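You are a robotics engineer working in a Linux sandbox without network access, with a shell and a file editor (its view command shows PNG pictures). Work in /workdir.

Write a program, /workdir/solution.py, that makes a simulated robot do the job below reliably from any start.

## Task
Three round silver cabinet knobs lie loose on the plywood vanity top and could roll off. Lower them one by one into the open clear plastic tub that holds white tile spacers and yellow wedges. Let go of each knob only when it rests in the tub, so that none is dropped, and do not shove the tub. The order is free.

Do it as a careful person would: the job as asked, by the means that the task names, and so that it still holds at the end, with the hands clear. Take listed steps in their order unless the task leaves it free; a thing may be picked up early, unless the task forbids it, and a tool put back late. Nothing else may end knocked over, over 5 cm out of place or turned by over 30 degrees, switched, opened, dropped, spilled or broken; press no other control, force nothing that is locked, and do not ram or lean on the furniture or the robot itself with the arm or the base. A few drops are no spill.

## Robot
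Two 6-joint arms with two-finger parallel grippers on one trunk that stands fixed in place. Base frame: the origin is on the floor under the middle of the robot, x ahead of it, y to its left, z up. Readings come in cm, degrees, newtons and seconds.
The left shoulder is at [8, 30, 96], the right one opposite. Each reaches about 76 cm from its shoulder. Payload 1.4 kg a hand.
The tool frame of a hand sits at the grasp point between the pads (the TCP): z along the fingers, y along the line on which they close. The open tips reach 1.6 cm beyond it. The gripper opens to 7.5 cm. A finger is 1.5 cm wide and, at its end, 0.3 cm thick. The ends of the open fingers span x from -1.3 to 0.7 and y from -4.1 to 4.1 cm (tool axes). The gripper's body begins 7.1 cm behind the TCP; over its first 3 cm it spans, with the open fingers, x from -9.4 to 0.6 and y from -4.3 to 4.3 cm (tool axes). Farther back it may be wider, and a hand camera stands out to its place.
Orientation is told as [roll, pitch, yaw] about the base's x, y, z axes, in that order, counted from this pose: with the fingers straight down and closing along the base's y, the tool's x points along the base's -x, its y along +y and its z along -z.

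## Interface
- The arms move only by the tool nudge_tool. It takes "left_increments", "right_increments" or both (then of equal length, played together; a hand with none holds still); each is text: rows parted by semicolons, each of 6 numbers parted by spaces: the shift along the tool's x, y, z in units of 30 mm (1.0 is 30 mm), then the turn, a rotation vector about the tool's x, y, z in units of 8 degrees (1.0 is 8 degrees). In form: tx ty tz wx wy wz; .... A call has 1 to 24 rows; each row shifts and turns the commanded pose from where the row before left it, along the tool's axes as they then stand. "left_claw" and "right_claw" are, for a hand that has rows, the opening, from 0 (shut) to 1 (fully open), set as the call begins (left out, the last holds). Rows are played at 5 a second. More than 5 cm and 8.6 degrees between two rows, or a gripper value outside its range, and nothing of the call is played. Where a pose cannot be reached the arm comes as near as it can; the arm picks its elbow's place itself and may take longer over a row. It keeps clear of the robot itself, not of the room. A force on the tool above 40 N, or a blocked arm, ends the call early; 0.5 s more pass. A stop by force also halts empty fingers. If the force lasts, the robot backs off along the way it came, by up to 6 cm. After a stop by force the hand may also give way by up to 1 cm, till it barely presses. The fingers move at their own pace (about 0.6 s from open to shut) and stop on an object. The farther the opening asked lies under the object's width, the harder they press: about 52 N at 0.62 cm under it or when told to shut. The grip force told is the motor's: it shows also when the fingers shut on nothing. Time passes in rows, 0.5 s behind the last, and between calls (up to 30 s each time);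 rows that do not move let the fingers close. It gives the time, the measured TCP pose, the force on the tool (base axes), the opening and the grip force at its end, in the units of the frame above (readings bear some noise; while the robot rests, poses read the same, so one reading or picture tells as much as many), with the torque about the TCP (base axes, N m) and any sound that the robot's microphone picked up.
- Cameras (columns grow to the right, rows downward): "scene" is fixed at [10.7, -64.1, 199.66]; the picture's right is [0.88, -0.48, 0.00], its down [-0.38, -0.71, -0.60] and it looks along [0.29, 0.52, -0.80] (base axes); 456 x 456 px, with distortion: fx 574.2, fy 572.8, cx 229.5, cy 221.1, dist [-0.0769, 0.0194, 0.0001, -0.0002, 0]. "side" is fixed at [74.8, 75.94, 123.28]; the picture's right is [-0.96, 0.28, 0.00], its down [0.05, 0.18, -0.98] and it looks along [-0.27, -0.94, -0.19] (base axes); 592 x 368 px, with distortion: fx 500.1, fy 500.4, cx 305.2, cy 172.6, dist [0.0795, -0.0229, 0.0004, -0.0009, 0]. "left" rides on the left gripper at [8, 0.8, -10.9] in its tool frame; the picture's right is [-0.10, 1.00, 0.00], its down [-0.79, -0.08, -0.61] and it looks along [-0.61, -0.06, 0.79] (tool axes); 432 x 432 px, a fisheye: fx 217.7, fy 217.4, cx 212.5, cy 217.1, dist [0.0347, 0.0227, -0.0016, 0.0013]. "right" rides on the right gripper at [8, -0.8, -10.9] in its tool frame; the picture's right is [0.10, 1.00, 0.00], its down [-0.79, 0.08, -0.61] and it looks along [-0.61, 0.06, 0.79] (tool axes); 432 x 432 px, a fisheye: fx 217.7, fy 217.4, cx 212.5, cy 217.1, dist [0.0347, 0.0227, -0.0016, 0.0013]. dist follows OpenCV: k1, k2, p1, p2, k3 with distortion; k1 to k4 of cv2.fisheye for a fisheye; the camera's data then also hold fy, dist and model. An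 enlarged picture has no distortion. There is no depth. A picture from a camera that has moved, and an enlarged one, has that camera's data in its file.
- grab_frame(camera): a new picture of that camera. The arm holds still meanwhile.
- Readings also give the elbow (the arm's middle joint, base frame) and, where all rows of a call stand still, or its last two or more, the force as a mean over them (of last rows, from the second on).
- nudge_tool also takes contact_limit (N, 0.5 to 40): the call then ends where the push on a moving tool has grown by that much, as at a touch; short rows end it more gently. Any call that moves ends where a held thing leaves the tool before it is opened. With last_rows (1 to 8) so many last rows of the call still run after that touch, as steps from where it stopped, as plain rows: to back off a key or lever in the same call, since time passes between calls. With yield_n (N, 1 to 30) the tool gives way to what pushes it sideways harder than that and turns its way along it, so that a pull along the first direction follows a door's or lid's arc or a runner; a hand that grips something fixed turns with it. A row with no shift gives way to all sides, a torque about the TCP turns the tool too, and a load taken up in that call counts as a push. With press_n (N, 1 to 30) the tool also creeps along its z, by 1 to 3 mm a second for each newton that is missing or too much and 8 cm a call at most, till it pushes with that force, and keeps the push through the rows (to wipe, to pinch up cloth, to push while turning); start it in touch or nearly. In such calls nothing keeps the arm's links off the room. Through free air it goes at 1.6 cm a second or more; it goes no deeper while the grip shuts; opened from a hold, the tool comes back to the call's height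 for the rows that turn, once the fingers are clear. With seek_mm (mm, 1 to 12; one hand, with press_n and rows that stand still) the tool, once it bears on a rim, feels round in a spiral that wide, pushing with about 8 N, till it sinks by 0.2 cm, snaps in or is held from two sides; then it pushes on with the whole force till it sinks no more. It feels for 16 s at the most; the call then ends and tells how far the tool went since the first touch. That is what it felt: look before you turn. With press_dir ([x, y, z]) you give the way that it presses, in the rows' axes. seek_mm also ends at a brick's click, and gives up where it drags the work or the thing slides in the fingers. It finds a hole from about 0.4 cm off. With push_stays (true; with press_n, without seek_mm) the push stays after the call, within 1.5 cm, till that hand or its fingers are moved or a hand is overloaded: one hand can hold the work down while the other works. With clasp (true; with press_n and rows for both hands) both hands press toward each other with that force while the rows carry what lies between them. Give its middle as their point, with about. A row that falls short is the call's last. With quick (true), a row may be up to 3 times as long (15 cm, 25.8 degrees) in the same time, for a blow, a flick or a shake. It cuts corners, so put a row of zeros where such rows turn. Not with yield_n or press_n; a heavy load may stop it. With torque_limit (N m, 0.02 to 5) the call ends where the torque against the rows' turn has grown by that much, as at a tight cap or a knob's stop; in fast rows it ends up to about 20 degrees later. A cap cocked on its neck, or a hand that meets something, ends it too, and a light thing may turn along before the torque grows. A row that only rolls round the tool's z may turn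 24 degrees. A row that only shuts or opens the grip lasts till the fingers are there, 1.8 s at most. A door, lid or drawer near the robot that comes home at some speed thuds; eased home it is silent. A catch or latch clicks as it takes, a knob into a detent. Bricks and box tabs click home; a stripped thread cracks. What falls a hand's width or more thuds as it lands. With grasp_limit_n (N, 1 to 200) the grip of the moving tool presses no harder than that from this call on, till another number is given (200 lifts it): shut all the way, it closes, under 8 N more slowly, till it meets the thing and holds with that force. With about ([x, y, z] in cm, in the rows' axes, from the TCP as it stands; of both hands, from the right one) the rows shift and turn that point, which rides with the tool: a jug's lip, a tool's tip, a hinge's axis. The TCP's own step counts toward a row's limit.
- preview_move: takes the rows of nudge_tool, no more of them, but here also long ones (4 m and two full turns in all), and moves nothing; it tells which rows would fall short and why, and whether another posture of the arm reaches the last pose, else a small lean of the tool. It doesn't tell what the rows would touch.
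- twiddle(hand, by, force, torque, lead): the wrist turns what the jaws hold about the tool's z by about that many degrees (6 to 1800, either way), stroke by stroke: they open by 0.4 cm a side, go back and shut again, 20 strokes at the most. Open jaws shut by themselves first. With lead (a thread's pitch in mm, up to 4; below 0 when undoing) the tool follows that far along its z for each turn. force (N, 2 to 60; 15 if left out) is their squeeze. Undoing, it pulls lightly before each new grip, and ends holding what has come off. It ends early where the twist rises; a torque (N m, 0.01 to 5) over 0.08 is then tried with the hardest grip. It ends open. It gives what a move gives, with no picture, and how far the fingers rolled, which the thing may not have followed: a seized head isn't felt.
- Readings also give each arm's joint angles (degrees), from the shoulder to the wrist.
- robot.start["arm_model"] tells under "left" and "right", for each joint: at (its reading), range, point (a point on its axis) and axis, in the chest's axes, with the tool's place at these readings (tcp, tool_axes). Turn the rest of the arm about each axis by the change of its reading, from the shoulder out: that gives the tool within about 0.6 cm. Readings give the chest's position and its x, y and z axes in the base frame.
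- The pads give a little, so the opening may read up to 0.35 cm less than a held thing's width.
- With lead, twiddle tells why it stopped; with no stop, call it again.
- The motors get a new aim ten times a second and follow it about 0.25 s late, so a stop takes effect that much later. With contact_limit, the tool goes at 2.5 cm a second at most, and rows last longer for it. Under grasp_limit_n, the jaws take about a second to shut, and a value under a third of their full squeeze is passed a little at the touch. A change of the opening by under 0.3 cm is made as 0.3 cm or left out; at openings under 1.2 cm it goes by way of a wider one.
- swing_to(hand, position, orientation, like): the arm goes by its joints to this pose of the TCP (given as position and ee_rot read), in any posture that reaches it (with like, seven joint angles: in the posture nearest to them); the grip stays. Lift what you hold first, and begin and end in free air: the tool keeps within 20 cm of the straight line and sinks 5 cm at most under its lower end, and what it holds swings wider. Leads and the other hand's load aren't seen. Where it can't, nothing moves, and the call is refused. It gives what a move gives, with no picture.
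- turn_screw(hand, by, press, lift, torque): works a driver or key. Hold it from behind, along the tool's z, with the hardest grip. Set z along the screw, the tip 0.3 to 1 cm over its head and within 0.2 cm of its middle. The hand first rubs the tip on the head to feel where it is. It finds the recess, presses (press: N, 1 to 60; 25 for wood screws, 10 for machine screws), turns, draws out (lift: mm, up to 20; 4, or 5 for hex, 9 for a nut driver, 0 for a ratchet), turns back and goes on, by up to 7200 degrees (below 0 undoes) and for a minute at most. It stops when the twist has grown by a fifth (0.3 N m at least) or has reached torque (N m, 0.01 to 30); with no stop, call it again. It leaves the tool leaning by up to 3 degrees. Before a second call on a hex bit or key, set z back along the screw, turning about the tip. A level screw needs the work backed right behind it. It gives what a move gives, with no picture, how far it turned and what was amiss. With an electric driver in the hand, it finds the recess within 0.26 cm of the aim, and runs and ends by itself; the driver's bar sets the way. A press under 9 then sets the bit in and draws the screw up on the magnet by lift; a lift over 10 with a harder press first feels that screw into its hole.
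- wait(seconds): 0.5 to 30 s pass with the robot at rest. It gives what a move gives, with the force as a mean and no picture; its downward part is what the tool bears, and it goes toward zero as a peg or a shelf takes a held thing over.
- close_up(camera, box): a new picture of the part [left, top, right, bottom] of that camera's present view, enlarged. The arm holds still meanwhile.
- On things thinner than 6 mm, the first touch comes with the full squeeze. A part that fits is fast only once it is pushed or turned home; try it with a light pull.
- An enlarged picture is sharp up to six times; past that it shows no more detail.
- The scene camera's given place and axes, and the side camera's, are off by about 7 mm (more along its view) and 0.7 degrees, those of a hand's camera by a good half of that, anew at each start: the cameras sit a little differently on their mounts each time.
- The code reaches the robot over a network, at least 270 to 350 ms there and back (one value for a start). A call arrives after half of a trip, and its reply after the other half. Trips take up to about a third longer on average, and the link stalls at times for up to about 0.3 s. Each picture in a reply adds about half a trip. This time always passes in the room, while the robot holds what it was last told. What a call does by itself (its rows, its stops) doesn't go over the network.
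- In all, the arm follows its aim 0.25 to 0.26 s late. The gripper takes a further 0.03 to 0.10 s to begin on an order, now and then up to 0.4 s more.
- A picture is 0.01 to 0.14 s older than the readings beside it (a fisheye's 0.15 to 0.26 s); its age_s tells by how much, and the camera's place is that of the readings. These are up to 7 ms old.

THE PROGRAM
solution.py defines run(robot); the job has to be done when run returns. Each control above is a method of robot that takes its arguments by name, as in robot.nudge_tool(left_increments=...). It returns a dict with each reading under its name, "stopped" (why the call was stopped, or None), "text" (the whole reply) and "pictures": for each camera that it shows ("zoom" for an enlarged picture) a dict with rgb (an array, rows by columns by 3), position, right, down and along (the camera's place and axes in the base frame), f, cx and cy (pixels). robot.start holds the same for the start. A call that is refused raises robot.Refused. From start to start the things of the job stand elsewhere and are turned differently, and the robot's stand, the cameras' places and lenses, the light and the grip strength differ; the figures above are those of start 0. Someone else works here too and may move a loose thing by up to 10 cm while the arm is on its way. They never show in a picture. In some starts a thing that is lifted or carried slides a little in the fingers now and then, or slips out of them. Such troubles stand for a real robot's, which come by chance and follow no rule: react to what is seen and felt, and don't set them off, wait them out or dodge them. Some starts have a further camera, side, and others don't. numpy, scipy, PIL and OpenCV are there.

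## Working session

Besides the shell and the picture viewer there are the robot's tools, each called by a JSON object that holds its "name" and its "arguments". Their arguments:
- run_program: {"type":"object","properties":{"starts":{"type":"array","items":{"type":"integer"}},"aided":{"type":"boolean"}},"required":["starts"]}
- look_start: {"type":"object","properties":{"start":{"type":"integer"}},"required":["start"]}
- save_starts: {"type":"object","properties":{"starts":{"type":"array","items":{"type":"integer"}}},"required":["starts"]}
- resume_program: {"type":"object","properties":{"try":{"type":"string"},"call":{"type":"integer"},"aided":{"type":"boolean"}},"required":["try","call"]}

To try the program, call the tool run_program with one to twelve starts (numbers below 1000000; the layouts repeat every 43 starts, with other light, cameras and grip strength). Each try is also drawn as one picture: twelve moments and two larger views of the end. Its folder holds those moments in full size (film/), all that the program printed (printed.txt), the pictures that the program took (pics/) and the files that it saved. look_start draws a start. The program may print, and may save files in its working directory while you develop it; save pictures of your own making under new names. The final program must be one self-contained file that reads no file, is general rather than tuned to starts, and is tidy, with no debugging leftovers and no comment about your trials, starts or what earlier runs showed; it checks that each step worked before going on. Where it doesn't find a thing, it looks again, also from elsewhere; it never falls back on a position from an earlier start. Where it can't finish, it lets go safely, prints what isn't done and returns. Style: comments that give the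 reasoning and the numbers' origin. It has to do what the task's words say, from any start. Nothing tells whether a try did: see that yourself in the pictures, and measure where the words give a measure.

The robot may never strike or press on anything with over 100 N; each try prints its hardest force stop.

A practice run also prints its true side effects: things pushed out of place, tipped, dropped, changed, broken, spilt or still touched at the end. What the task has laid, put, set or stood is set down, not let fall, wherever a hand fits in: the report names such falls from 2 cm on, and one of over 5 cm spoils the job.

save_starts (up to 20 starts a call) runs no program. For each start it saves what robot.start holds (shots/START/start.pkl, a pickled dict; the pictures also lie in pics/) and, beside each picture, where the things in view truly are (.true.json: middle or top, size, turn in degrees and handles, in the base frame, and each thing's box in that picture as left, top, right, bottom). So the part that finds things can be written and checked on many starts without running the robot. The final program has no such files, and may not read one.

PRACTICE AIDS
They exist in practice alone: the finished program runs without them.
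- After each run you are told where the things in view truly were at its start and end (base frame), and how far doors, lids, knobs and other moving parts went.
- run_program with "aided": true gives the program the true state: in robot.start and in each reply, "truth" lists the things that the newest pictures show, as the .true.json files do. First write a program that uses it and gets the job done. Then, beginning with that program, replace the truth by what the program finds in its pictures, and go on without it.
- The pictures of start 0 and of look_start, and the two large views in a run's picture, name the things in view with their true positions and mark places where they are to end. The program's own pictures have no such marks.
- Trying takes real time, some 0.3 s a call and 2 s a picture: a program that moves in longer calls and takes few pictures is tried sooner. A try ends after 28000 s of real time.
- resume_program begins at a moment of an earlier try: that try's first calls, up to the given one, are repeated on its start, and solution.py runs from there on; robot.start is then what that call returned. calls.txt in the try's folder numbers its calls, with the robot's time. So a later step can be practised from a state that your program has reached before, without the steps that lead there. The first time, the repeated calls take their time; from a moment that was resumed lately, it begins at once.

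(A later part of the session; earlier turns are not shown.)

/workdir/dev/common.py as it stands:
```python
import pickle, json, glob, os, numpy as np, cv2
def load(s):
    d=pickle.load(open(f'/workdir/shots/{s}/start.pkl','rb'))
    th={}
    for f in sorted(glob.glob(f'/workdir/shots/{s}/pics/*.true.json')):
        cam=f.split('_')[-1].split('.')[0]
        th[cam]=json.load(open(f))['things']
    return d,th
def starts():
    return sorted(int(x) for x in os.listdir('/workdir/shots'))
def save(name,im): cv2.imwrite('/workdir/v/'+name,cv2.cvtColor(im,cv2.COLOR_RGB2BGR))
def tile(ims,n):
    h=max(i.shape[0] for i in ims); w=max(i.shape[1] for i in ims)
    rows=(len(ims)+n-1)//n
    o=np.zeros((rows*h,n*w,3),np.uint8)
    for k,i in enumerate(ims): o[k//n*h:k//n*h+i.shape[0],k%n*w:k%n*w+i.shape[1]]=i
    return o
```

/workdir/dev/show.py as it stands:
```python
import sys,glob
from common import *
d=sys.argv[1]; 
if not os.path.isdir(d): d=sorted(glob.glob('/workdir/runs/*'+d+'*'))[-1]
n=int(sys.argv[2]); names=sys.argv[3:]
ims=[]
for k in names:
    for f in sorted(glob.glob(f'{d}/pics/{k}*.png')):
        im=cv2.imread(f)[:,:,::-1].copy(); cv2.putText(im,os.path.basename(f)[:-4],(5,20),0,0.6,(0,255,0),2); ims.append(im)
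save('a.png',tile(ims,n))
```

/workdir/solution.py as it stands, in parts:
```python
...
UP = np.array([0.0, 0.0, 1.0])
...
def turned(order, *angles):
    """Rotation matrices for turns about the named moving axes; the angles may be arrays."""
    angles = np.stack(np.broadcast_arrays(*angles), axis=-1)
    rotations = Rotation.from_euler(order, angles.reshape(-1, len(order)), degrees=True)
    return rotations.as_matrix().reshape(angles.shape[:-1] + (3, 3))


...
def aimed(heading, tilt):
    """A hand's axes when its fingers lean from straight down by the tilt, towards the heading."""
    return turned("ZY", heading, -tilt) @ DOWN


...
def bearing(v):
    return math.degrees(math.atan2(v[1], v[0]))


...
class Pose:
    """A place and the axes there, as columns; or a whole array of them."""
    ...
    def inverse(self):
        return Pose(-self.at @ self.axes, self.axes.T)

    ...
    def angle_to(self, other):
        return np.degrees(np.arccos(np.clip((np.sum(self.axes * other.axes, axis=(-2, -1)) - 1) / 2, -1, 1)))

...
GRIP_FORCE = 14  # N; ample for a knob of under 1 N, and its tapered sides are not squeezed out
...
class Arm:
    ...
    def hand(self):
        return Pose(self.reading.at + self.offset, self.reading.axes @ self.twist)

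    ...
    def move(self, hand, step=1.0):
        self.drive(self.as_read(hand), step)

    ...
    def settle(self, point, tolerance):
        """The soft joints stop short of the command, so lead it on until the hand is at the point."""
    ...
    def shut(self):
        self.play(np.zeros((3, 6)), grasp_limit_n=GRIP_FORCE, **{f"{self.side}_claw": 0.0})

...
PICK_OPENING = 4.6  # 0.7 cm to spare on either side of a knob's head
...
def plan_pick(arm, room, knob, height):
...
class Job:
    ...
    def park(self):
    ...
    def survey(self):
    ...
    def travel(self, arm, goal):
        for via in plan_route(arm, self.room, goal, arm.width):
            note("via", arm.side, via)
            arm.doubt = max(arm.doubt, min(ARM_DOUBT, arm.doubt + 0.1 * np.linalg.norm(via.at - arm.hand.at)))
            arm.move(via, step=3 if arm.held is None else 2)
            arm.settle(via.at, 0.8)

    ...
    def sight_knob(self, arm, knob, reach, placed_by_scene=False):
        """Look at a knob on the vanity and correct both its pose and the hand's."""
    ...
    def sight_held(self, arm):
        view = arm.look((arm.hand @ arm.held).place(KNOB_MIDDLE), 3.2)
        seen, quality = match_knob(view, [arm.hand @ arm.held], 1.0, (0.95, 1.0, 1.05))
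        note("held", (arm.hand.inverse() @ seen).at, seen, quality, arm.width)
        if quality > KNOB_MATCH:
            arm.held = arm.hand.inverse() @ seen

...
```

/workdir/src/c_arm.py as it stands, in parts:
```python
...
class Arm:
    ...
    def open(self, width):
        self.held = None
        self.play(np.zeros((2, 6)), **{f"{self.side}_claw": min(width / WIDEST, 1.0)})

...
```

```bash
cd /workdir/runs; cat > ../dev/pl.sh <<'E'
#!/bin/sh
# compact log: truth only when it changes; no candidates unless asked
python - "$@" <<'P'
import sys,re,glob
d=sorted(glob.glob('/workdir/runs/*'+sys.argv[1]))[-1]; skip=sys.argv[2].split(',') if len(sys.argv)>2 else ['candidate','option']
last=set(); n=''
for l in open(d+'/printed.txt'):
    l=l.rstrip()
    m=re.match(r'#(\d+) (scene|left|right|None)(.*)',l)
    if m:
        n=m.group(1); items=re.findall(r"\('(...)', \[(.*?)\], (.*?)\)",m.group(3)); new=[i for i in items if i not in last]
        last|=set(items)
        if new: print('  TRUE',' '.join('%s[%s]%s'%i for i in new))
        continue
    w=l.split()
    if w and w[0] in skip: continue
    print(n,re.sub(r' +',' ',l)[:210])
P
E
chmod +x ../dev/pl.sh; ../dev/pl.sh 006_start1 candidate,option,lower
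```

```text
  TRUE cab[56.1, 27.4, 90.8]0 cle[61.5, 0.7, 93.5]-90.0 cab[50.3, -3.7, 90.8]0 cab[47.3, 20.5, 90.8]0
1  mount left True [-0.12 0.16 0.45]
4  mount right True [ 0.25 0.06 -0.41]
8  tub <[60.66 1.46 89.6 ] yaw-90 ax[ 0. -0.]> 0.73 0.59
9  box <[ 47.75 -19.25 89.6 ] yaw95 ax[0. 0.]> 0.62 <[ 47.75 -19.25 89.6 ] yaw95 ax[0. 0.]> 0.70
21  pick left <[55.36 27.93 90.5 ] h-2 t25.0> 2.50
21  via left <[55.36 27.93 96.5 ] h-2 t25.0>
24  sight left <[56.3 27.05 89.38] yaw0 ax[-0.4 0.9]> 0.55 <[55.42 28.07 96.83] h-2 t25.7>
24  learnt <[55.36 27.93 89.6 ] yaw0 ax[0. 0.]> [-0.89 0.79 0.24] [-0.62 0.37 0.3 ]
24  pick left <[55.36 27.93 90.5 ] h-2 t25.0> 2.50
26  sight left <[55.1 27.96 89.85] yaw0 ax[0.3 0.4]> 0.60 <[55.43 28.16 93.77] h-2 t25.8>
26  learnt <[55.12 27.98 89.6 ] yaw0 ax[0. 0.]> [-0.89 0.79 -0.01] [-0.88 0.18 0.43]
29  sight left <[55.25 27.98 89.51] yaw0 ax[-0.5 0.1]> 0.52 <[55.1 28.1 90.48] h-2 t25.0>
29  learnt <[55.25 27.98 89.6 ] yaw0 ax[0. 0.]> [-0.89 0.79 0.08] [-0.98 0.57 0.47]
29  error [-0.15 0.12 0.07]
29  shut 2.60
29 #31 TEXT clock: 40.0 | left_position: [55.97, 27.32, 94.34] | left_ee_rot: [-0.9, -25.3, -2.1] | left_force: [-0.6, -0.2, -0.6] | left_moment: [-0.03, -0.03, 0.01] | left_gripper_width: 0.0 | left_gripper_force
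29 the knob slipped out of the fingers
29  via left <[25.42 40.32 96.1 ] h28 t5.0>
  TRUE cab[56.5, 27.4, 90.9]0
35  tub <[60.66 1.45 89.6 ] yaw-90 ax[ 0. -0.]> 0.73 0.59
47  pick left <[46.58 21.1 90.5 ] h-12 t25.0> 2.50
47  via left <[46.58 21.1 96.5 ] h-12 t25.0>
50  sight left <[46.42 21.1 89.55] yaw0 ax[0.1 0. ]> 0.61 <[46.39 21.04 96.53] h-13 t25.0>
50  learnt <[46.58 21.1 89.6 ] yaw0 ax[0. 0.]> [-0.74 0.78 0.13] [-1.02 0.53 0.49]
50  pick left <[46.58 21.1 90.5 ] h-12 t25.0> 2.50
52  sight left <[46.6 21.16 89.62] yaw0 ax[-0. -0.1]> 0.62 <[46.56 21.09 93.27] h-13 t25.3>
52  learnt <[46.59 21.16 89.6 ] yaw0 ax[0. 0.]> [-0.74 0.78 0.11] [-0.97 0.54 0.47]
55  sight left <[46.62 21.17 89.6 ] yaw0 ax[-0.2 0.3]> 0.54 <[46.58 21.13 90.5 ] h-13 t25.5>
55  learnt <[46.62 21.18 89.6 ] yaw0 ax[0. 0.]> [-0.74 0.78 0.11] [-1.17 0.75 0.56]
55  error [-0.04 -0.05 0. ]
55  shut 2.63
  TRUE cab[47.3, 20.5, 93.2]1
58  held [ 0.28 -0.02 0.76] <[46.57 21.15 91.98] yaw-0 ax[ 0.9 -0.3]> 0.62 2.63
58  drop <[62.65 -0.52 93.94] h-18 t50.0> <[ 62.65 -0.52 101.68] h-18 t56.0> 1.64
58  via left <[ 48.56 7.07 101.68] h-18 t56.0>
58  via left <[ 62.65 -0.52 101.68] h-18 t56.0>
  TRUE cab[62.7, -1.6, 102.1]31
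61  held [ 0.3 -0.02 0.75] <[ 62.72 -0.99 101.37] h162 t149.0> 0.58 2.63
62  tub sight <[60.78 1.2 89.79] yaw-88 ax[0.5 1. ]> 0.49 <[60.66 1.45 89.6 ] yaw-90 ax[ 0. -0.]> <[ 62.29 -0.83 102.05] h-18 t56.1>
62  learnt <[60.66 1.45 89.6 ] yaw-88 ax[ 0. -0.]> [-0.95 0.87 -0.1 ] [-1.65 0.58 1.28]
62  drop <[62.74 -0.45 93.94] h-18 t50.0> <[ 62.74 -0.45 101.68] h-18 t59.0> 1.59
  TRUE cab[63.5, -1.3, 97.3]29
68  tub sight <[60.66 1.37 89.65] yaw-88 ax[0.5 0.3]> 0.54 <[60.66 1.45 89.6 ] yaw-88 ax[ 0. -0.]> <[62.83 -0.51 97.16] h-17 t54.8>
68  learnt <[60.72 1.39 89.6 ] yaw-88 ax[ 0. -0.]> [-0.95 0.87 -0.14] [-1.83 0.27 1.55]
  TRUE cab[63.5, -1.5, 96.7]27
72  tub sight <[60.74 1.45 89.53] yaw-88 ax[0.2 0. ]> 0.56 <[60.72 1.39 89.6 ] yaw-88 ax[ 0. -0.]> <[62.84 -0.65 96.39] h-18 t52.3>
72  learnt <[60.76 1.45 89.6 ] yaw-88 ax[ 0. -0.]> [-0.95 0.87 -0.06] [-1.87 0.12 1.6 ]
  TRUE cab[64.1, -1.4, 93.4]4
80  held [-0.25 -0.02 1.17] <[64.08 -1. 92.71] yaw-4 ax[-23.6 6.4]> 0.31 2.55
81  tub sight <[60.63 1.25 89.71] yaw-88 ax[-0.3 -0. ]> 0.48 <[60.76 1.45 89.6 ] yaw-88 ax[ 0. -0.]> <[63.08 -0.66 93.26] h-18 t50.4>
81  learnt <[60.61 1.25 89.6 ] yaw-88 ax[ 0. -0.]> [-0.95 0.87 -0.18] [-1.81 0.3 1.53]
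81  gap -0.33 <[2.13 2.77 2.84] yaw84 ax[ -8.2 -22.9]>
  TRUE cab[63.9, -1.4, 93.3]7
85  tub sight <[60.54 1.2 89.6 ] yaw-88 ax[-1.4 0.2]> 0.32 <[60.61 1.25 89.6 ] yaw-88 ax[ 0. -0.]> <[ 62.86 -0.35 100.18] h-18 t55.2>
85  learnt <[60.33 1.23 89.6 ] yaw-88 ax[ 0. -0.]> [-0.95 0.87 -0.23] [-1.74 1.45 1.37]
85  via left <[ 58.44 2.01 102.13] h-18 t54.0>
85  via left <[25.42 40.32 96.1 ] h28 t5.0>
89  tub <[60.71 0.76 89.6 ] yaw90 ax[0. 0.]> 0.68 0.31
99  pick left <[55.74 27.92 90.5 ] h-2 t25.0> 2.50
99  via left <[55.74 27.92 96.5 ] h-2 t25.0>
102  sight left <[55.07 28.23 89.63] yaw0 ax[ 1.3 -1. ]> 0.58 <[55.54 28.04 96.81] h-2 t25.5>
102  learnt <[55.74 27.92 89.6 ] yaw0 ax[0. 0.]> [-0.41 0.65 -0.25] [-1.06 0.38 1.07]
102  pick left <[55.74 27.92 90.5 ] h-2 t25.0> 2.50
104  sight left <[56.05 27.95 89.38] yaw-0 ax[-0.1 -0.2]> 0.57 <[55.5 27.89 92.4 ] h-3 t24.1>
104  learnt <[56.04 27.94 89.6 ] yaw-0 ax[ 0. -0.]> [-0.41 0.65 -0.03] [-0.89 0.49 0.99]
107  sight left <[56.07 27.92 89.53] yaw-0 ax[-0.1 -0.1]> 0.57 <[56.01 27.85 90.6 ] h-3 t25.0>
107  learnt <[56.07 27.92 89.6 ] yaw-0 ax[ 0. -0.]> [-0.41 0.65 0.04] [-0.8 0.57 0.94]
107  error [-0.06 -0.06 0.17]
107  shut 2.74
  TRUE cab[56.4, 27.4, 93.7]0
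110  held [0.18 0. 0.7 ] <[56.05 27.92 92.46] yaw-0 ax[-0.5 -0.2]> 0.57 2.74
110  drop <[62.69 -1.21 93.97] h-18 t50.0> <[ 62.69 -1.21 101.57] h-18 t56.0> 1.59
110  via left <[ 58.31 1.2 106.57] h-18 t56.0>
110  via left <[ 62.69 -1.21 101.57] h-18 t56.0>
  TRUE cab[62.6, -1.6, 101.8]31
113  held [0.19 0.01 0.69] <[ 62.75 -1.29 101.09] h162 t148.7> 0.55 2.74
114  tub sight <[61.07 0.91 89.76] yaw-88 ax[-0.8 0.9]> 0.38 <[60.71 0.76 89.6 ] yaw90 ax[0. 0.]> <[ 62.34 -1.12 101.59] h-18 t55.7>
114  learnt <[60.71 0.76 89.6 ] yaw-88 ax[ 0. -0.]> [-0.65 0.35 -0.16] [-1.09 1.37 1.34]
114  drop <[63.65 2.86 93.95] h12 t55.0> <[ 63.65 2.86 101.64] h12 t64.0> 1.01
114  via left <[ 63.65 2.86 101.64] h12 t64.0>
  TRUE cab[63.8, 2.9, 102.1]40
116  held [0.18 0. 0.71] <[ 64.01 3.25 101.27] h-167 t140.8> 0.51 2.74
117  tub sight <[60.71 0.51 89.63] yaw-88 ax[ 0. -0.]> 0.35 <[60.71 0.76 89.6 ] yaw-88 ax[ 0. -0.]> <[ 63.47 3.13 101.74] h12 t63.6>
117  learnt <[60.71 0.76 89.6 ] yaw-88 ax[ 0. -0.]> [-0.66 0.6 -0.19] [-1.07 1.36 1.32]
117  drop <[63.62 2.85 93.94] h12 t55.0> <[ 63.62 2.85 101.64] h12 t64.0> 1.03
  TRUE cab[64.0, 2.3, 99.2]37
120  tub sight <[60.73 0.83 89.56] yaw-88 ax[ 0.8 -0.2]> 0.41 <[60.71 0.76 89.6 ] yaw-88 ax[ 0. -0.]> <[63.57 2.87 98.7 ] h12 t60.6>
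120  learnt <[60.84 0.81 89.6 ] yaw-88 ax[ 0. -0.]> [-0.66 0.6 -0.12] [-0.93 0.75 1.07]
  TRUE cab[63.8, 2.1, 96.5]33
122  tub sight <[61.17 1.16 89.59] yaw-88 ax[0.7 1. ]> 0.52 <[60.84 0.81 89.6 ] yaw-88 ax[ 0. -0.]> <[63.48 2.86 96.06] h12 t57.3>
122  learnt <[61.23 1.25 89.6 ] yaw-88 ax[ 0. -0.]> [-0.66 0.6 -0.07] [-1.29 0. 1.65]
  TRUE cab[65.2, 2.6, 93.7]7 cab[64.3, -1.4, 93.3]14
130  held [-0.23 -0.06 1.47] <[65.81 3.5 92.93] h-167 t148.7> 0.32 2.55
131  tub sight <[61.13 1.16 89.63] yaw-89 ax[0.5 0.5]> 0.48 <[61.23 1.25 89.6 ] yaw-88 ax[ 0. -0.]> <[64.47 3.28 93.56] h12 t56.1>
131  learnt <[61.16 1.19 89.6 ] yaw-89 ax[ 0. -0.]> [-0.66 0.6 -0.06] [-1.46 -0.46 1.93]
131  gap -0.38 <[-2.1 3.85 3.43] h-79 t147.8>
  TRUE cab[65.9, 2.9, 93.4]8 cab[65.1, -2.1, 92.8]23
135  tub sight <[60.88 0.85 89.89] yaw-89 ax[0.4 0.3]> 0.22 <[61.16 1.19 89.6 ] yaw-89 ax[ 0. -0.]> <[63.92 3.6 99.15] h13 t63.3>
135  via left <[ 59.4 5.73 102.18] h13 t63.5>
135  via left <[25.42 40.32 96.1 ] h28 t5.0>
141  tub <[60.72 0.59 89.6 ] yaw90 ax[0. 0.]> 0.53 0.22
151  pick right <[49.49 -2.93 90.5 ] h2 t45.0> 2.11
151  via right <[ 35.9 -11.39 105.5 ] h2 t45.0>
151  via right <[49.49 -2.93 96.5 ] h2 t45.0>
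155  sight right <[49.59 -2.12 89.89] yaw-0 ax[-1.2 -3.3]> 0.57 <[48.96 -2.79 96.51] h1 t44.1>
155  learnt <[49.49 -2.93 89.6 ] yaw-0 ax[ 0. -0.]> [-0.89 0.28 -0.26] [ 1.88 1.05 -1.83]
155  pick right <[49.49 -2.93 90.5 ] h2 t45.0> 2.11
157  sight right <[49.46 -2.92 89.72] yaw-0 ax[-0.4 -1.1]> 0.56 <[49.19 -2.87 92.43] h2 t44.1>
157  learnt <[49.44 -2.96 89.6 ] yaw-0 ax[ 0. -0.]> [-0.89 0.28 -0.38] [ 2.49 1.44 -2.42]
161  sight right <[49.47 -2.95 89.56] yaw-0 ax[-0.4 -0.2]> 0.56 <[49.28 -3.02 90.43] h2 t44.1>
161  learnt <[49.46 -2.95 89.6 ] yaw-0 ax[ 0. -0.]> [-0.89 0.28 -0.33] [ 2.63 1.77 -2.54]
161  error [-0.18 -0.07 -0.02]
161  shut 2.49
  TRUE cab[50.0, -3.9, 92.4]2
164  held [0.74 0.04 0.85] <[49.03 -2.99 91.23] yaw0 ax[1.6 0.7]> 0.65 2.49
164  drop <[62.63 0.54 93.79] h-1 t50.0> <[ 62.63 0.54 101.65] h-1 t59.0> 2.09
164  via right <[ 48.55 -7.05 103.65] h-1 t59.0>
164  via right <[ 62.63 0.54 101.65] h-1 t59.0>
  TRUE cab[63.3, -0.1, 101.6]15
168  held [0.73 0.03 0.87] <[ 62.65 0.52 100.57] yaw-3 ax[-14.6 -0.1]> 0.67 2.49
169  tub sight <[60.53 1.47 89.79] yaw-94 ax[-1.5 -0.5]> 0.35 <[60.72 0.59 89.6 ] yaw90 ax[0. 0.]> <[ 62.28 0.47 101.65] h-1 t58.7>
169  learnt <[60.72 0.59 89.6 ] yaw-94 ax[ 0. -0.]> [-0.45 -0.52 -0.56] [ 2.86 2.96 -2.85]
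169  drop <[60.64 0.56 93.65] h-1 t45.0> <[ 60.64 0.56 101.55] h-1 t54.0> 0.85
169  via right <[ 60.64 0.56 101.55] h-1 t54.0>
  TRUE cab[61.2, 0.0, 101.5]10
171  held [0.76 0.03 0.82] <[ 60.7 0.09 100.25] yaw-3 ax[-9.1 0.5]> 0.60 2.49
172  tub sight <[60.74 0.73 89.55] yaw-94 ax[0.2 0.4]> 0.42 <[60.72 0.59 89.6 ] yaw-94 ax[ 0. -0.]> <[ 60.49 0.08 101.35] h-1 t53.1>
172  learnt <[60.72 0.59 89.6 ] yaw-94 ax[ 0. -0.]> [-0.5 -0.72 -0.52] [ 2.67 2.8 -2.61]
172  drop <[60.7 0.56 93.64] h9 t45.0> <[ 60.7 0.56 101.54] h9 t54.0> 0.86
172  via right <[ 60.7 0.56 101.54] h9 t54.0>
  TRUE cab[61.0, 0.9, 100.2]9
174  held [0.74 0.03 0.85] <[60.53 0.63 99.08] yaw7 ax[-8. -1.]> 0.64 2.49
175  tub sight <[60.79 0.18 89.63] yaw-94 ax[0.5 1.1]> 0.42 <[60.72 0.59 89.6 ] yaw-94 ax[ 0. -0.]> <[ 60.31 0.57 100.18] h9 t52.2>
175  learnt <[60.83 0.4 89.6 ] yaw-94 ax[ 0. -0.]> [-0.54 -0.65 -0.54] [ 2.2 2.29 -1.99]
175  drop <[60.77 0.36 93.64] h9 t45.0> <[ 60.77 0.36 101.55] h9 t54.0> 0.83
  TRUE cab[61.5, 0.7, 98.8]6
179  tub sight <[60.83 0.35 89.51] yaw-95 ax[0.6 1. ]> 0.44 <[60.83 0.4 89.6 ] yaw-94 ax[ 0. -0.]> <[60.8 0.41 98.64] h9 t50.1>
179  learnt <[60.91 0.47 89.6 ] yaw-95 ax[ 0. -0.]> [-0.54 -0.65 -0.45] [ 1.75 1.69 -1.46]
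  TRUE cab[61.4, 0.8, 95.9]3
183  tub sight <[60.87 0.47 89.45] yaw-94 ax[ 1.7 -0.4]> 0.38 <[60.91 0.47 89.6 ] yaw-95 ax[ 0. -0.]> <[60.78 0.53 95.77] h9 t46.9>
183  learnt <[61.02 0.43 89.6 ] yaw-94 ax[ 0. -0.]> [-0.54 -0.65 -0.31] [ 2.07 0.37 -1.85]
183 #184 TEXT clock: 226.3 | left_position: [26.65, 40.13, 97.86] | left_ee_rot: [-1.3, -4.9, 30.1] | left_force: [-0.2, 0.0, 0.0] | left_moment: [0.05, 0.02, 0.06] | left_gripper_width: 3.53 | left_gripper_force: 
183 the right arm stopped: out of reach
183  via right <[ 41.68 -10.4 113.81] h8 t50.6>
183  via right <[ 25.42 -40.34 96.1 ] h-28 t5.0>
  TRUE cab[26.3, -39.4, 97.3]40 cab[65.1, -2.1, 92.8]22
189  tub <[60.75 0.7 89.6 ] yaw90 ax[0. 0.]> 0.54 0.21
  TRUE cab[26.3, -39.4, 97.2]40
199 stowed 2 loose 0
```

View /workdir/runs/006_start1/film.png

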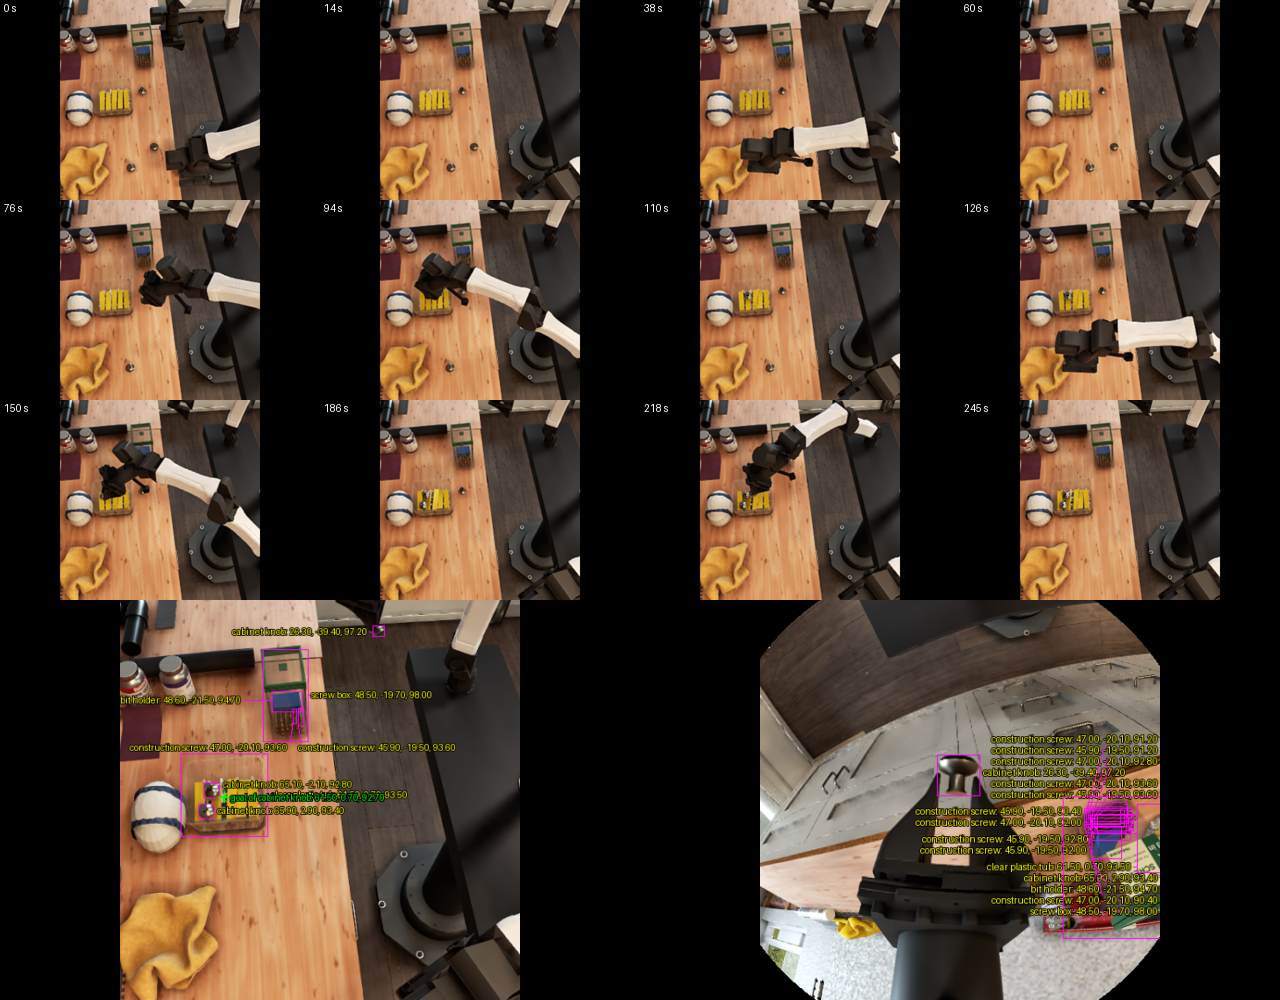

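```bash
cd /workdir/runs; ../dev/pl.sh 006_start1 candidate,option | grep -A0 -E "lower|gap" | cut -c1-80; echo; ../dev/pl.sh 006_start3 candidate,option,learnt | cut -c1-170
```

```text
72  lower [0.04 0.2 0.32] [ 0.18 -0.07 1.01]
72  lower [-0.03 0.2 -0.18] [ 0.24 -0.12 1.11]
72  lower [ 0.09 0.15 -0.42] [ 0.13 -0.13 0.96]
72  lower [ 0.21 -0.01 -0.63] [-0.01 -0.02 0.76]
72  lower [ 0.29 0.04 -0.67] [-0.16 -0.07 0.41]
72  lower [ 0.29 -0.18 -0.71] [-0.25 0.14 0.05]
--
81  gap -0.33 <[2.13 2.77 2.84] yaw84 ax[ -8.2 -22.9]>
--
122  lower [-0.08 -0.03 1.04] [0.38 0.08 0.04]
122  lower [-0.01 -0.02 -0. ] [0.33 0.08 0.68]
122  lower [ 0.12 -0.08 -0.34] [0.2 0.14 0.62]
122  lower [ 0.17 -0.05 -0.33] [0.11 0.14 0.21]
122  lower [ 0.35 -0.08 -0.42] [-0.12 0.19 -0.1 ]
122  lower [ 0.38 -0.09 -0.42] [-0.25 0.22 -0.5 ]
--
131  gap -0.38 <[-2.1 3.85 3.43] h-79 t147.8>

  TRUE cab[55.8, 34.2, 90.8]0 cle[59.2, 7.9, 93.5]57.0 cab[42.8, 0.5, 90.8]0 cab[43.0, 9.7, 90.8]0
1  mount left True [ 1.22 0.26 -1.47]
4  mount right True [ 0.88 0.16 -0.55]
8  tub <[59.48 8.05 89.6 ] yaw58 ax[0. 0.]> 0.66 0.67
9  box <[ 49.25 -15. 89.6 ] yaw95 ax[0. 0.]> 0.82 <[ 49.25 -15.25 89.6 ] yaw95 ax[0. 0.]> 0.89
21  pick left <[55.86 34.29 90.5 ] h5 t25.0> 2.50
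21  via left <[55.86 34.29 96.5 ] h5 t25.0>
24  sight left <[56.24 34.59 89.99] yaw-0 ax[-2.4 -0.8]> 0.60 <[55.85 34.43 96.87] h5 t25.5>
24  pick left <[55.86 34.29 90.5 ] h5 t25.0> 2.50
26  sight left <[55.62 34.37 89.87] yaw-0 ax[-0.2 -0.1]> 0.60 <[55.8 34.35 92.4 ] h4 t24.2>
31  sight left <[55.77 34.36 89.47] yaw0 ax[-0.9 -0.1]> 0.56 <[55.69 34.35 90.62] h4 t24.3>
31  error [-0.07 -0.01 0.25]
31  shut 2.40
31 #33 TEXT clock: 43.4 | left_position: [55.77, 34.61, 96.22] | left_ee_rot: [0.2, -27.0, 4.9] | left_force: [6.6, 0.5, 2.1] | left_moment: [-0.01, 0.06, -0.01] | left_g
31 the knob slipped out of the fingers
31  via left <[25.43 40.32 96.1 ] h28 t5.0>
  TRUE cab[56.0, 34.9, 90.9]0
37  tub <[59.48 8.05 89.6 ] yaw58 ax[0. 0.]> 0.66 0.66
49  pick left <[56.03 34.99 90.5 ] h6 t25.0> 2.50
49  via left <[56.03 34.99 96.5 ] h6 t25.0>
  TRUE cab[50.4, 41.9, 90.8]0
52  sight left <[55.31 36.51 92.58] yaw-0 ax[0.5 0.3]> 0.14 <[55.86 35.11 96.74] h6 t25.3>
52 the knob is not where it was
52  via left <[25.43 40.32 96.1 ] h28 t5.0>
55  tub <[59.48 8.05 89.6 ] yaw58 ax[0. 0.]> 0.66 0.67
67  pick left <[43.17 0.5 90.5 ] h-38 t25.0> 2.50
67  via left <[43.17 0.5 96.5 ] h-38 t25.0>
70  sight left <[42.63 -0.43 89.59] yaw-0 ax[0.2 0.3]> 0.66 <[43.22 0.71 96.75] h-38 t25.4>
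70  pick left <[43.17 0.5 90.5 ] h-38 t25.0> 2.50
72  sight left <[43.26 0.37 89.55] yaw-0 ax[-0.2 0.3]> 0.64 <[43.26 0.68 93.28] h-39 t25.2>
75  sight left <[43.24 0.38 89.61] yaw-0 ax[-0.2 0.1]> 0.60 <[43.28 0.41 90.56] h-39 t25.4>
75  error [0.04 0.03 0.05]
75  shut 2.88
75 #77 TEXT clock: 104.7 | left_position: [42.76, -0.11, 94.85] | left_ee_rot: [0.3, -27.9, -38.6] | left_force: [-0.9, 0.5, -1.7] | left_moment: [-0.04, 0.03, -0.07] | l
75 the knob slipped out of the fingers
75  via left <[25.43 40.32 96.1 ] h28 t5.0>
  TRUE cab[42.6, 0.8, 90.9]0
81  tub <[59.48 8.05 89.6 ] yaw58 ax[0. 0.]> 0.66 0.66
93  pick left <[42.94 0.75 90.5 ] h-38 t25.0> 2.50
93  via left <[42.94 0.75 96.5 ] h-38 t25.0>
96  sight left <[42.94 0.67 89.59] yaw0 ax[ 0.3 -0.1]> 0.66 <[42.96 1.05 96.84] h-37 t25.3>
96  pick left <[42.94 0.75 90.5 ] h-38 t25.0> 2.50
98  sight left <[42.98 0.71 89.61] yaw0 ax[-0.1 0. ]> 0.64 <[43.07 0.96 93.47] h-37 t25.5>
101  sight left <[42.98 0.68 89.61] yaw0 ax[-0.1 -0. ]> 0.61 <[43.03 0.74 90.68] h-38 t25.7>
101  error [0.04 0.06 0.17]
101  shut 2.52
  TRUE cab[42.4, 0.9, 93.2]2
104  held [0.45 0.01 0.93] <[42.83 0.83 91.96] yaw0 ax[1.4 0.4]> 0.64 2.48
104  drop <[62.21 8.66 93.91] h-22 t35.0> <[ 62.21 8.66 101.64] h-22 t44.0> 1.64
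104  via left <[ 42.84 0.82 103.64] h-38 t24.8>
104  via left <[ 62.21 8.66 101.64] h-22 t44.0>
  TRUE cab[61.0, 7.8, 101.3]18
107  held [ 0.46 -0. 0.91] <[ 62.03 8.46 100.59] yaw17 ax[-15.7 7.8]> 0.64 2.48
108  tub sight <[60.14 8.91 89.77] yaw55 ax[-0.1 -1.2]> 0.56 <[59.48 8.05 89.6 ] yaw58 ax[0. 0.]> <[ 61.77 8.57 101.56] h-22 t43.2>
108  drop <[59.93 5.27 94.3 ] h-52 t50.0> <[ 59.93 5.27 101.9 ] h-52 t50.0> 1.76
108  via left <[ 59.93 5.27 101.9 ] h-52 t50.0>
  TRUE cab[59.6, 5.1, 101.2]23
110  held [0.47 0. 0.89] <[ 59.95 4.88 100.47] yaw-11 ax[-12.9 19.5]> 0.59 2.48
111  tub sight <[59.91 8.16 89.78] yaw55 ax[-1.7 -1. ]> 0.58 <[59.48 8.05 89.6 ] yaw55 ax[0. 0.]> <[ 59.73 5.18 101.4 ] h-52 t49.1>
111  drop <[59.93 5.25 94.3 ] h-52 t50.0> <[ 59.93 5.25 101.9 ] h-52 t50.0> 1.75
  TRUE cab[59.8, 5.2, 97.7]23
113  tub sight <[59.39 7.86 89.67] yaw54 ax[-0.5 -0.3]> 0.58 <[59.48 8.05 89.6 ] yaw55 ax[0. 0.]> <[59.71 5.16 97.84] h-54 t48.8>
  TRUE cab[59.8, 5.3, 95.1]23
115  tub sight <[59.22 7.67 89.61] yaw54 ax[-0. -0.3]> 0.55 <[59.33 7.82 89.6 ] yaw54 ax[0. 0.]> <[59.63 5.11 95.11] h-54 t48.7>
115  lower [-0.01 0.1 0.24] [ 0.18 -0.16 0.75]
115  lower [ 0.05 0.03 -0.03] [ 0.12 -0.12 0.63]
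115  lower [ 0.3 -0.06 -0.2 ] [-0.14 -0.04 0.4 ]
115  lower [ 0.3 -0.08 -0.2 ] [-0.24 0. -0.01]
115  lower [ 0.49 -0.3 -0.2 ] [-0.51 0.24 -0.4 ]
  TRUE cab[60.5, 4.7, 93.9]7
122  held [0.54 0.11 0.67] <[60.34 4.5 93.25] h124 t154.0> 0.34 2.32
123  tub sight <[59.2 7.71 89.7 ] yaw54 ax[-0.5 -0.2]> 0.46 <[59.22 7.65 89.6 ] yaw54 ax[0. 0.]> <[60.14 4.57 94.1 ] h-53 t51.1>
123  gap -0.31 <[-2.09 -3. 3.48] h69 t154.1>
  TRUE cab[60.8, 4.2, 93.7]17
127  tub sight <[59.15 7.64 89.41] yaw54 ax[0.7 0.6]> 0.43 <[59.17 7.7 89.6 ] yaw54 ax[0. 0.]> <[ 59.64 4.76 100.8 ] h-53 t50.3>
127  via left <[25.43 40.32 96.1 ] h28 t5.0>
130  tub <[59.46 8.03 89.6 ] yaw57 ax[0. 0.]> 0.60 0.61
141  pick left <[50.41 41.91 90.5 ] h15 t25.0> 2.50
141  via left <[50.41 41.91 96.5 ] h15 t25.0>
144  sight left <[49.97 42.21 89.26] yaw0 ax[-0.4 1.7]> 0.63 <[50.18 41.89 96.63] h14 t24.9>
144  pick left <[50.41 41.91 90.5 ] h15 t25.0> 2.50
146  sight left <[50.36 42.26 89.68] yaw0 ax[-0.3 0.5]> 0.61 <[50.43 41.72 92.64] h16 t24.3>
149  sight left <[50.35 42.3 89.56] yaw0 ax[-0.3 0.2]> 0.60 <[50.27 42.22 90.47] h15 t24.6>
149  error [-0.08 -0.08 0.02]
149  shut 2.56
  TRUE cab[50.3, 41.9, 93.9]1
153  held [ 0.36 -0. 0.91] <[50.27 42.26 92.64] yaw-0 ax[ 0.5 -0.2]> 0.65 2.52
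153  drop <[61.32 9.21 93.96] h-22 t35.0> <[ 61.32 9.21 101.6 ] h-22 t44.0> 1.62
153  via left <[ 56.64 10.97 103.6 ] h-22 t44.0>
153 #154 TEXT clock: 210.7 | left_position: [54.14, 20.82, 102.94] | left_ee_rot: [-0.4, -41.1, -12.0] | left_force: [1.1, 0.1, 0.8] | left_moment: [-0.03, -0.02, 0.07] |
153 the knob slipped out of the fingers
153  via left <[25.43 40.32 96.1 ] h28 t5.0>
  TRUE cab[56.1, 19.2, 90.8]180
157  tub <[59.46 8.04 89.6 ] yaw57 ax[0. 0.]> 0.60 0.62
168  pick left <[43.31 9.68 90.5 ] h-29 t25.0> 2.50
168  via left <[43.31 9.68 96.5 ] h-29 t25.0>
171  sight left <[43.03 8.82 89.56] yaw-0 ax[0.4 0.3]> 0.65 <[43.1 9.94 96.54] h-28 t24.8>
171  pick left <[43.31 9.68 90.5 ] h-29 t25.0> 2.50
173  sight left <[43.36 9.58 89.56] yaw0 ax[-0. 0.1]> 0.63 <[43.46 9.69 93.49] h-29 t25.7>
176  sight left <[43.4 9.57 89.6 ] yaw0 ax[0. 0.1]> 0.59 <[43.38 9.59 90.56] h-29 t25.5>
176  error [-0.02 0.02 0.06]
176  shut 2.56
  TRUE cab[42.9, 9.7, 93.6]1
180  held [0.41 0.01 0.9 ] <[43.36 9.61 92.44] yaw-0 ax[ 0.4 -0.9]> 0.64 2.48
180  drop <[61.35 9.19 93.96] h-22 t35.0> <[ 61.35 9.19 101.61] h-22 t44.0> 1.64
180  via left <[ 46.37 14.82 101.61] h-22 t44.0>
180  via left <[ 61.35 9.19 101.61] h-22 t44.0>
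  TRUE cab[60.5, 8.6, 101.4]18
183  held [0.43 0.01 0.88] <[ 61.37 9.04 100.78] yaw8 ax[-17.2 6.7]> 0.63 2.48
184  tub sight <[59.95 8.52 89.8 ] yaw56 ax[ 0.4 -1.1]> 0.51 <[59.46 8.04 89.6 ] yaw57 ax[0. 0.]> <[ 61.1 9.15 101.71] h-22 t43.9>
184  drop <[61.41 9.12 93.95] h-22 t35.0> <[ 61.41 9.12 101.6 ] h-22 t44.0> 1.68
  TRUE cab[61.2, 8.8, 98.8]15
187  tub sight <[59.47 8.08 89.61] yaw56 ax[0. 0.]> 0.49 <[59.46 8.04 89.6 ] yaw56 ax[0. 0.]> <[61.4 9.11 98.84] h-23 t40.7>
  TRUE cab[61.1, 8.9, 96.1]11
189  tub sight <[59.45 7.97 89.59] yaw55 ax[0.3 0.3]> 0.44 <[59.47 8.08 89.6 ] yaw56 ax[0. 0.]> <[61.28 9.1 96.08] h-23 t37.2>
189  lower [-0.27 0.04 -0.21] [0.34 0.05 1.24]
189  lower [ 0.17 -0.08 0.26] [-0.02 0.15 0.37]
189  lower [ 0.12 -0.05 0.07] [-0.02 0.15 0.16]
189  lower [ 0.23 -0.1 0.14] [-0.17 0.21 -0.31]
  TRUE cab[61.3, 3.9, 93.7]12 cab[61.5, 8.8, 93.9]2
195  held [0.58 0.02 1.12] <[61.85 8.95 92.87] yaw6 ax[-6.3 0.9]> 0.59 2.28
196  tub sight <[59.54 8.08 89.62] yaw56 ax[-0.2 0. ]> 0.43 <[59.47 7.99 89.6 ] yaw55 ax[0. 0.]> <[61.66 9. 94.12] h-23 t36.2>
196  gap -0.04 <[ 2.03 -1.43 3.24] yaw-49 ax[-2.8 5.6]>
  TRUE cab[61.3, 3.7, 93.6]16 cab[61.0, 8.8, 93.7]7
200  tub sight <[59.52 7.98 89.67] yaw56 ax[-0.4 -0.9]> 0.48 <[59.52 8.08 89.6 ] yaw56 ax[0. 0.]> <[61.22 9.03 99.62] h-22 t41.4>
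200  via left <[ 51.83 12.5 100.4 ] h-23 t44.7>
200  via left <[25.43 40.32 96.1 ] h28 t5.0>
205  tub <[59.49 8.03 89.6 ] yaw57 ax[0. 0.]> 0.52 0.53
215  pick right <[ 52.36 -28.2 90.6 ] h2 t25.0> 2.42
215  via right <[ 52.36 -28.2 96.6 ] h2 t25.0>
218  sight right <[ 53.78 -31.52 91.88] h-180 t69.5> 0.14 <[ 52.25 -28.17 96.56] h2 t25.2>
218 the knob is not where it was
218  via right <[ 25.43 -40.34 96.1 ] h-28 t5.0>
221  tub <[59.49 8.03 89.6 ] yaw57 ax[0. 0.]> 0.52 0.53
231  pick right <[ 52.36 -28.28 90.6 ] h2 t25.0> 2.43
231  via right <[ 52.36 -28.28 96.6 ] h2 t25.0>
234  sight right <[ 54.51 -31.88 91.24] h180 t69.3> 0.17 <[ 52.26 -28.32 96.57] h2 t25.1>
234 the knob is not where it was
234  via right <[ 25.43 -40.34 96.1 ] h-28 t5.0>
234 stowed 2 loose 2
```

```bash
cd /workdir/dev; python show.py 006_start1 4 062 072 080 081 085 089 114 122 130 131 135 141; ls ../runs/006_start1/pics | head -30 | tr '\n' ' '
```

```text
000_left.json 000_left.png 000_right.json 000_right.png 000_scene.json 000_scene.png 000_side.json 000_side.png 001_zoom.json 001_zoom.png 004_zoom.json 004_zoom.png 008_scene.json 008_scene.png 009_zoom.json 009_zoom.png 010_zoom.json 010_zoom.png 011_zoom.json 011_zoom.png 012_zoom.json 012_zoom.png 013_zoom.json 013_zoom.png 014_zoom.json 014_zoom.png 015_zoom.json 015_zoom.png 017_zoom.json 017_zoom.png 
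```

```bash
cd /workdir/dev; cat > t9.py <<'E'
from lib import *
import sys
for run in sys.argv[1:]:
    L=[e for e in pickle.load(open(f'/workdir/runs/{run}/log.pkl','rb')) if e[0]!='note']
    for i,(name,kw,r) in enumerate(L):
        if 'grasp_limit_n' in kw:
            side='left' if 'left_claw' in kw else 'right'
            print(run,i,side,[ (L[j][2].get(side+'_gripper_width'),L[j][2].get(side+'_gripper_force'),L[j][2].get(side+'_position',[0,0,0])[2],L[j][2].get('clock')) for j in range(i,i+3)])
        if r.get('stopped'): print('   ',i,r['stopped'],[l for l in r['text'].split('\n') if not l.startswith(('left_','right_','chest','clock'))])
E
python t9.py 006_start1 006_start2 006_start3; python show.py 006_start1 4 063 073 081 082 086 090 115 123 131 132 136 142
```

```text
006_start1 30 left [(2.6, 13.9, 92.26, 37.6), (0.0, 38.6, 94.34, 40.0), (0.0, 38.2, 97.5, 41.4)]
    31 stopped in row 3 (left hand): the held thing left the tool; the commanded pose is now the measured one ["left joints allow a turn about the tool's z of: [120.0, -120.0]", 'stopped in row 3 (left hand): the held thing left the tool; the commanded pose is now the measured one']
006_start1 56 left [(2.63, 9.7, 92.01, 71.3), (2.63, 10.0, 94.44, 72.9), (None, None, 0, None)]
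006_start1 108 left [(2.74, 9.8, 91.97, 134.4), (2.74, 9.4, 94.82, 136.0), (None, None, 0, None)]
006_start1 162 right [(2.49, 9.6, 92.67, 201.4), (2.49, 9.1, 94.32, 203.1), (None, None, 0, None)]
006_start2 34 left [(2.57, 14.9, 92.83, 43.3), (2.57, 15.1, 95.41, 44.7), (None, None, 0, None)]
006_start2 89 right [(2.57, 15.5, 92.8, 110.7), (2.57, 15.0, 95.79, 112.3), (None, None, 0, None)]
006_start3 32 left [(2.4, 9.4, 93.0, 41.5), (0.76, 0.1, 96.22, 43.4), (0.0, 0.0, 98.01, 44.6)]
    33 stopped in row 3 (left hand): the held thing left the tool; the commanded pose is now the measured one ["left joints allow a turn about the tool's z of: [120.0, -120.0]", 'stopped in row 3 (left hand): the held thing left the tool; the commanded pose is now the measured one']
006_start3 76 left [(2.88, 11.0, 92.41, 102.5), (0.56, 0.1, 94.85, 104.7), (0.0, 15.7, 97.81, 106.1)]
    77 stopped in row 4 (left hand): the held thing left the tool; the commanded pose is now the measured one ["left joints allow a turn about the tool's z of: [120.0, -120.0]", 'stopped in row 4 (left hand): the held thing left the tool; the commanded pose is now the measured one']
006_start3 102 left [(2.52, 11.9, 92.8, 140.5), (2.48, 9.7, 95.19, 142.2), (None, None, 0, None)]
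006_start3 150 left [(2.56, 12.6, 92.71, 202.6), (2.52, 9.9, 94.92, 204.2), (2.52, 10.0, 95.8, 205.4)]
    154 stopped in row 13 (left hand): the held thing left the tool; the commanded pose is now the measured one ["left joints allow a turn about the tool's z of: [120.0, -120.0]", 'stopped in row 13 (left hand): the held thing left the tool; the commanded pose is now the measured one']
006_start3 177 left [(2.56, 12.7, 92.59, 239.9), (2.48, 8.9, 94.71, 241.5), (2.48, 9.1, 95.56, 242.7)]
```

View /workdir/v/a.png

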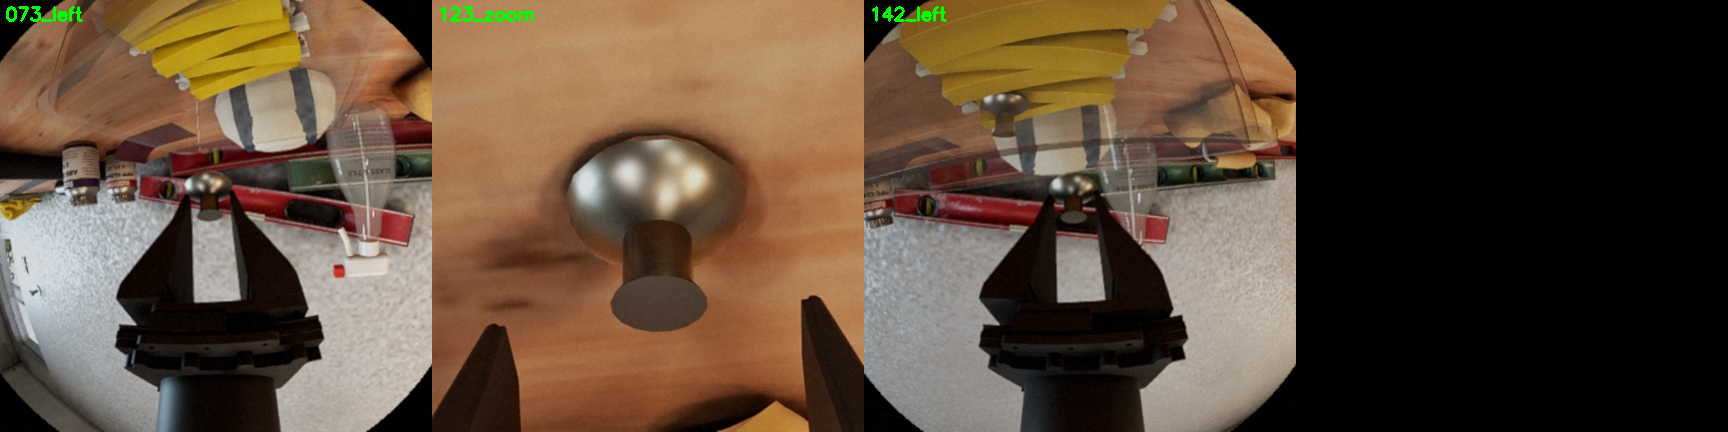

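```bash
cd /workdir; cat > dev/e5.py <<'E'

def experiment(self):
    global GRIP_FORCE
    self.park(); self.survey()
    arm = self.arms[0]
    knob = max(self.room.loose, key=lambda k: plan_pick(arm, self.room, k, 0.2).score)
    arm.open(PICK_OPENING)
    plan = plan_pick(arm, self.room, knob, 0.2)
    self.travel(arm, plan.hover); self.sight_knob(arm, knob, 4.5, True)
    head = bearing(plan.hand.axes[:, 2]); fw = turned("Z", head)[:, 0]
    seed = int(abs(self.robot.start["left_position"][0] * 1000 + self.robot.start["right_position"][1] * 77))
    trials = list(itertools.product((0.15, 0.5, 0.9), (0.0, 0.3), (14, 35)))
    np.random.default_rng(seed).shuffle(trials)
    for n, (h, f, force) in enumerate(trials):
        tilt = (25, 40)[(n + seed) % 2]; GRIP_FORCE = force; axes = aimed(head, tilt)
        try:
            point = lambda: knob.at + h * UP - f * fw
            arm.move(Pose(point() + 2.5 * UP, axes)); self.sight_knob(arm, knob, 2.0)
            arm.move(Pose(point(), axes))
            for _ in range(3):
                arm.settle(point(), 0.15); self.sight_knob(arm, knob, 1.0)
                e = arm.hand.at - point()
                if np.all(np.abs(e) < 0.2): break
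        except Setback as s:
            print("LOST", s); return
        rel = arm.hand.at - knob.at
        arm.shut(); w0 = arm.width; arm.held = h0 = arm.hand.inverse() @ knob; stage = "lift"; base = arm.hand
        try:
            up = Pose(base.at + 3 * UP, base.axes); arm.move(up); w1 = arm.width; stage = "shake"
            self.sight_held(arm); h1 = arm.held
            arm.move(Pose(up.at + 0.5 * UP, aimed(head, tilt + 18)), 2)
            arm.move(Pose(up.at + 4 * np.cross(UP, fw), aimed(head + 15, tilt)), 2)
            arm.move(up, 3); self.sight_held(arm); h2 = arm.held; w2 = arm.width
            print("RESULT h %.2f f %.1f F %d tilt %d | real h %.2f f %.2f | ok w %.2f %.2f %.2f" % (h, f, force, tilt, rel[2], -rel @ fw, w0, w1, w2), h0.at, h1.at, h2.at, "turn %.1f %.1f" % (h0.angle_to(h1), h1.angle_to(h2)))
            arm.move(base); arm.settle(base.at, 0.3)
        except Setback as s:
            print("RESULT h %.2f f %.1f F %d tilt %d | real h %.2f f %.2f | SLIP %s w %.2f" % (h, f, force, tilt, rel[2], -rel @ fw, stage, w0), s)
        arm.open(PICK_OPENING)
Job.run = experiment
E
cat src/[a-e]_*.py dev/e5.py src/z_dev.py > solution.py
```

```text
(no output)
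```

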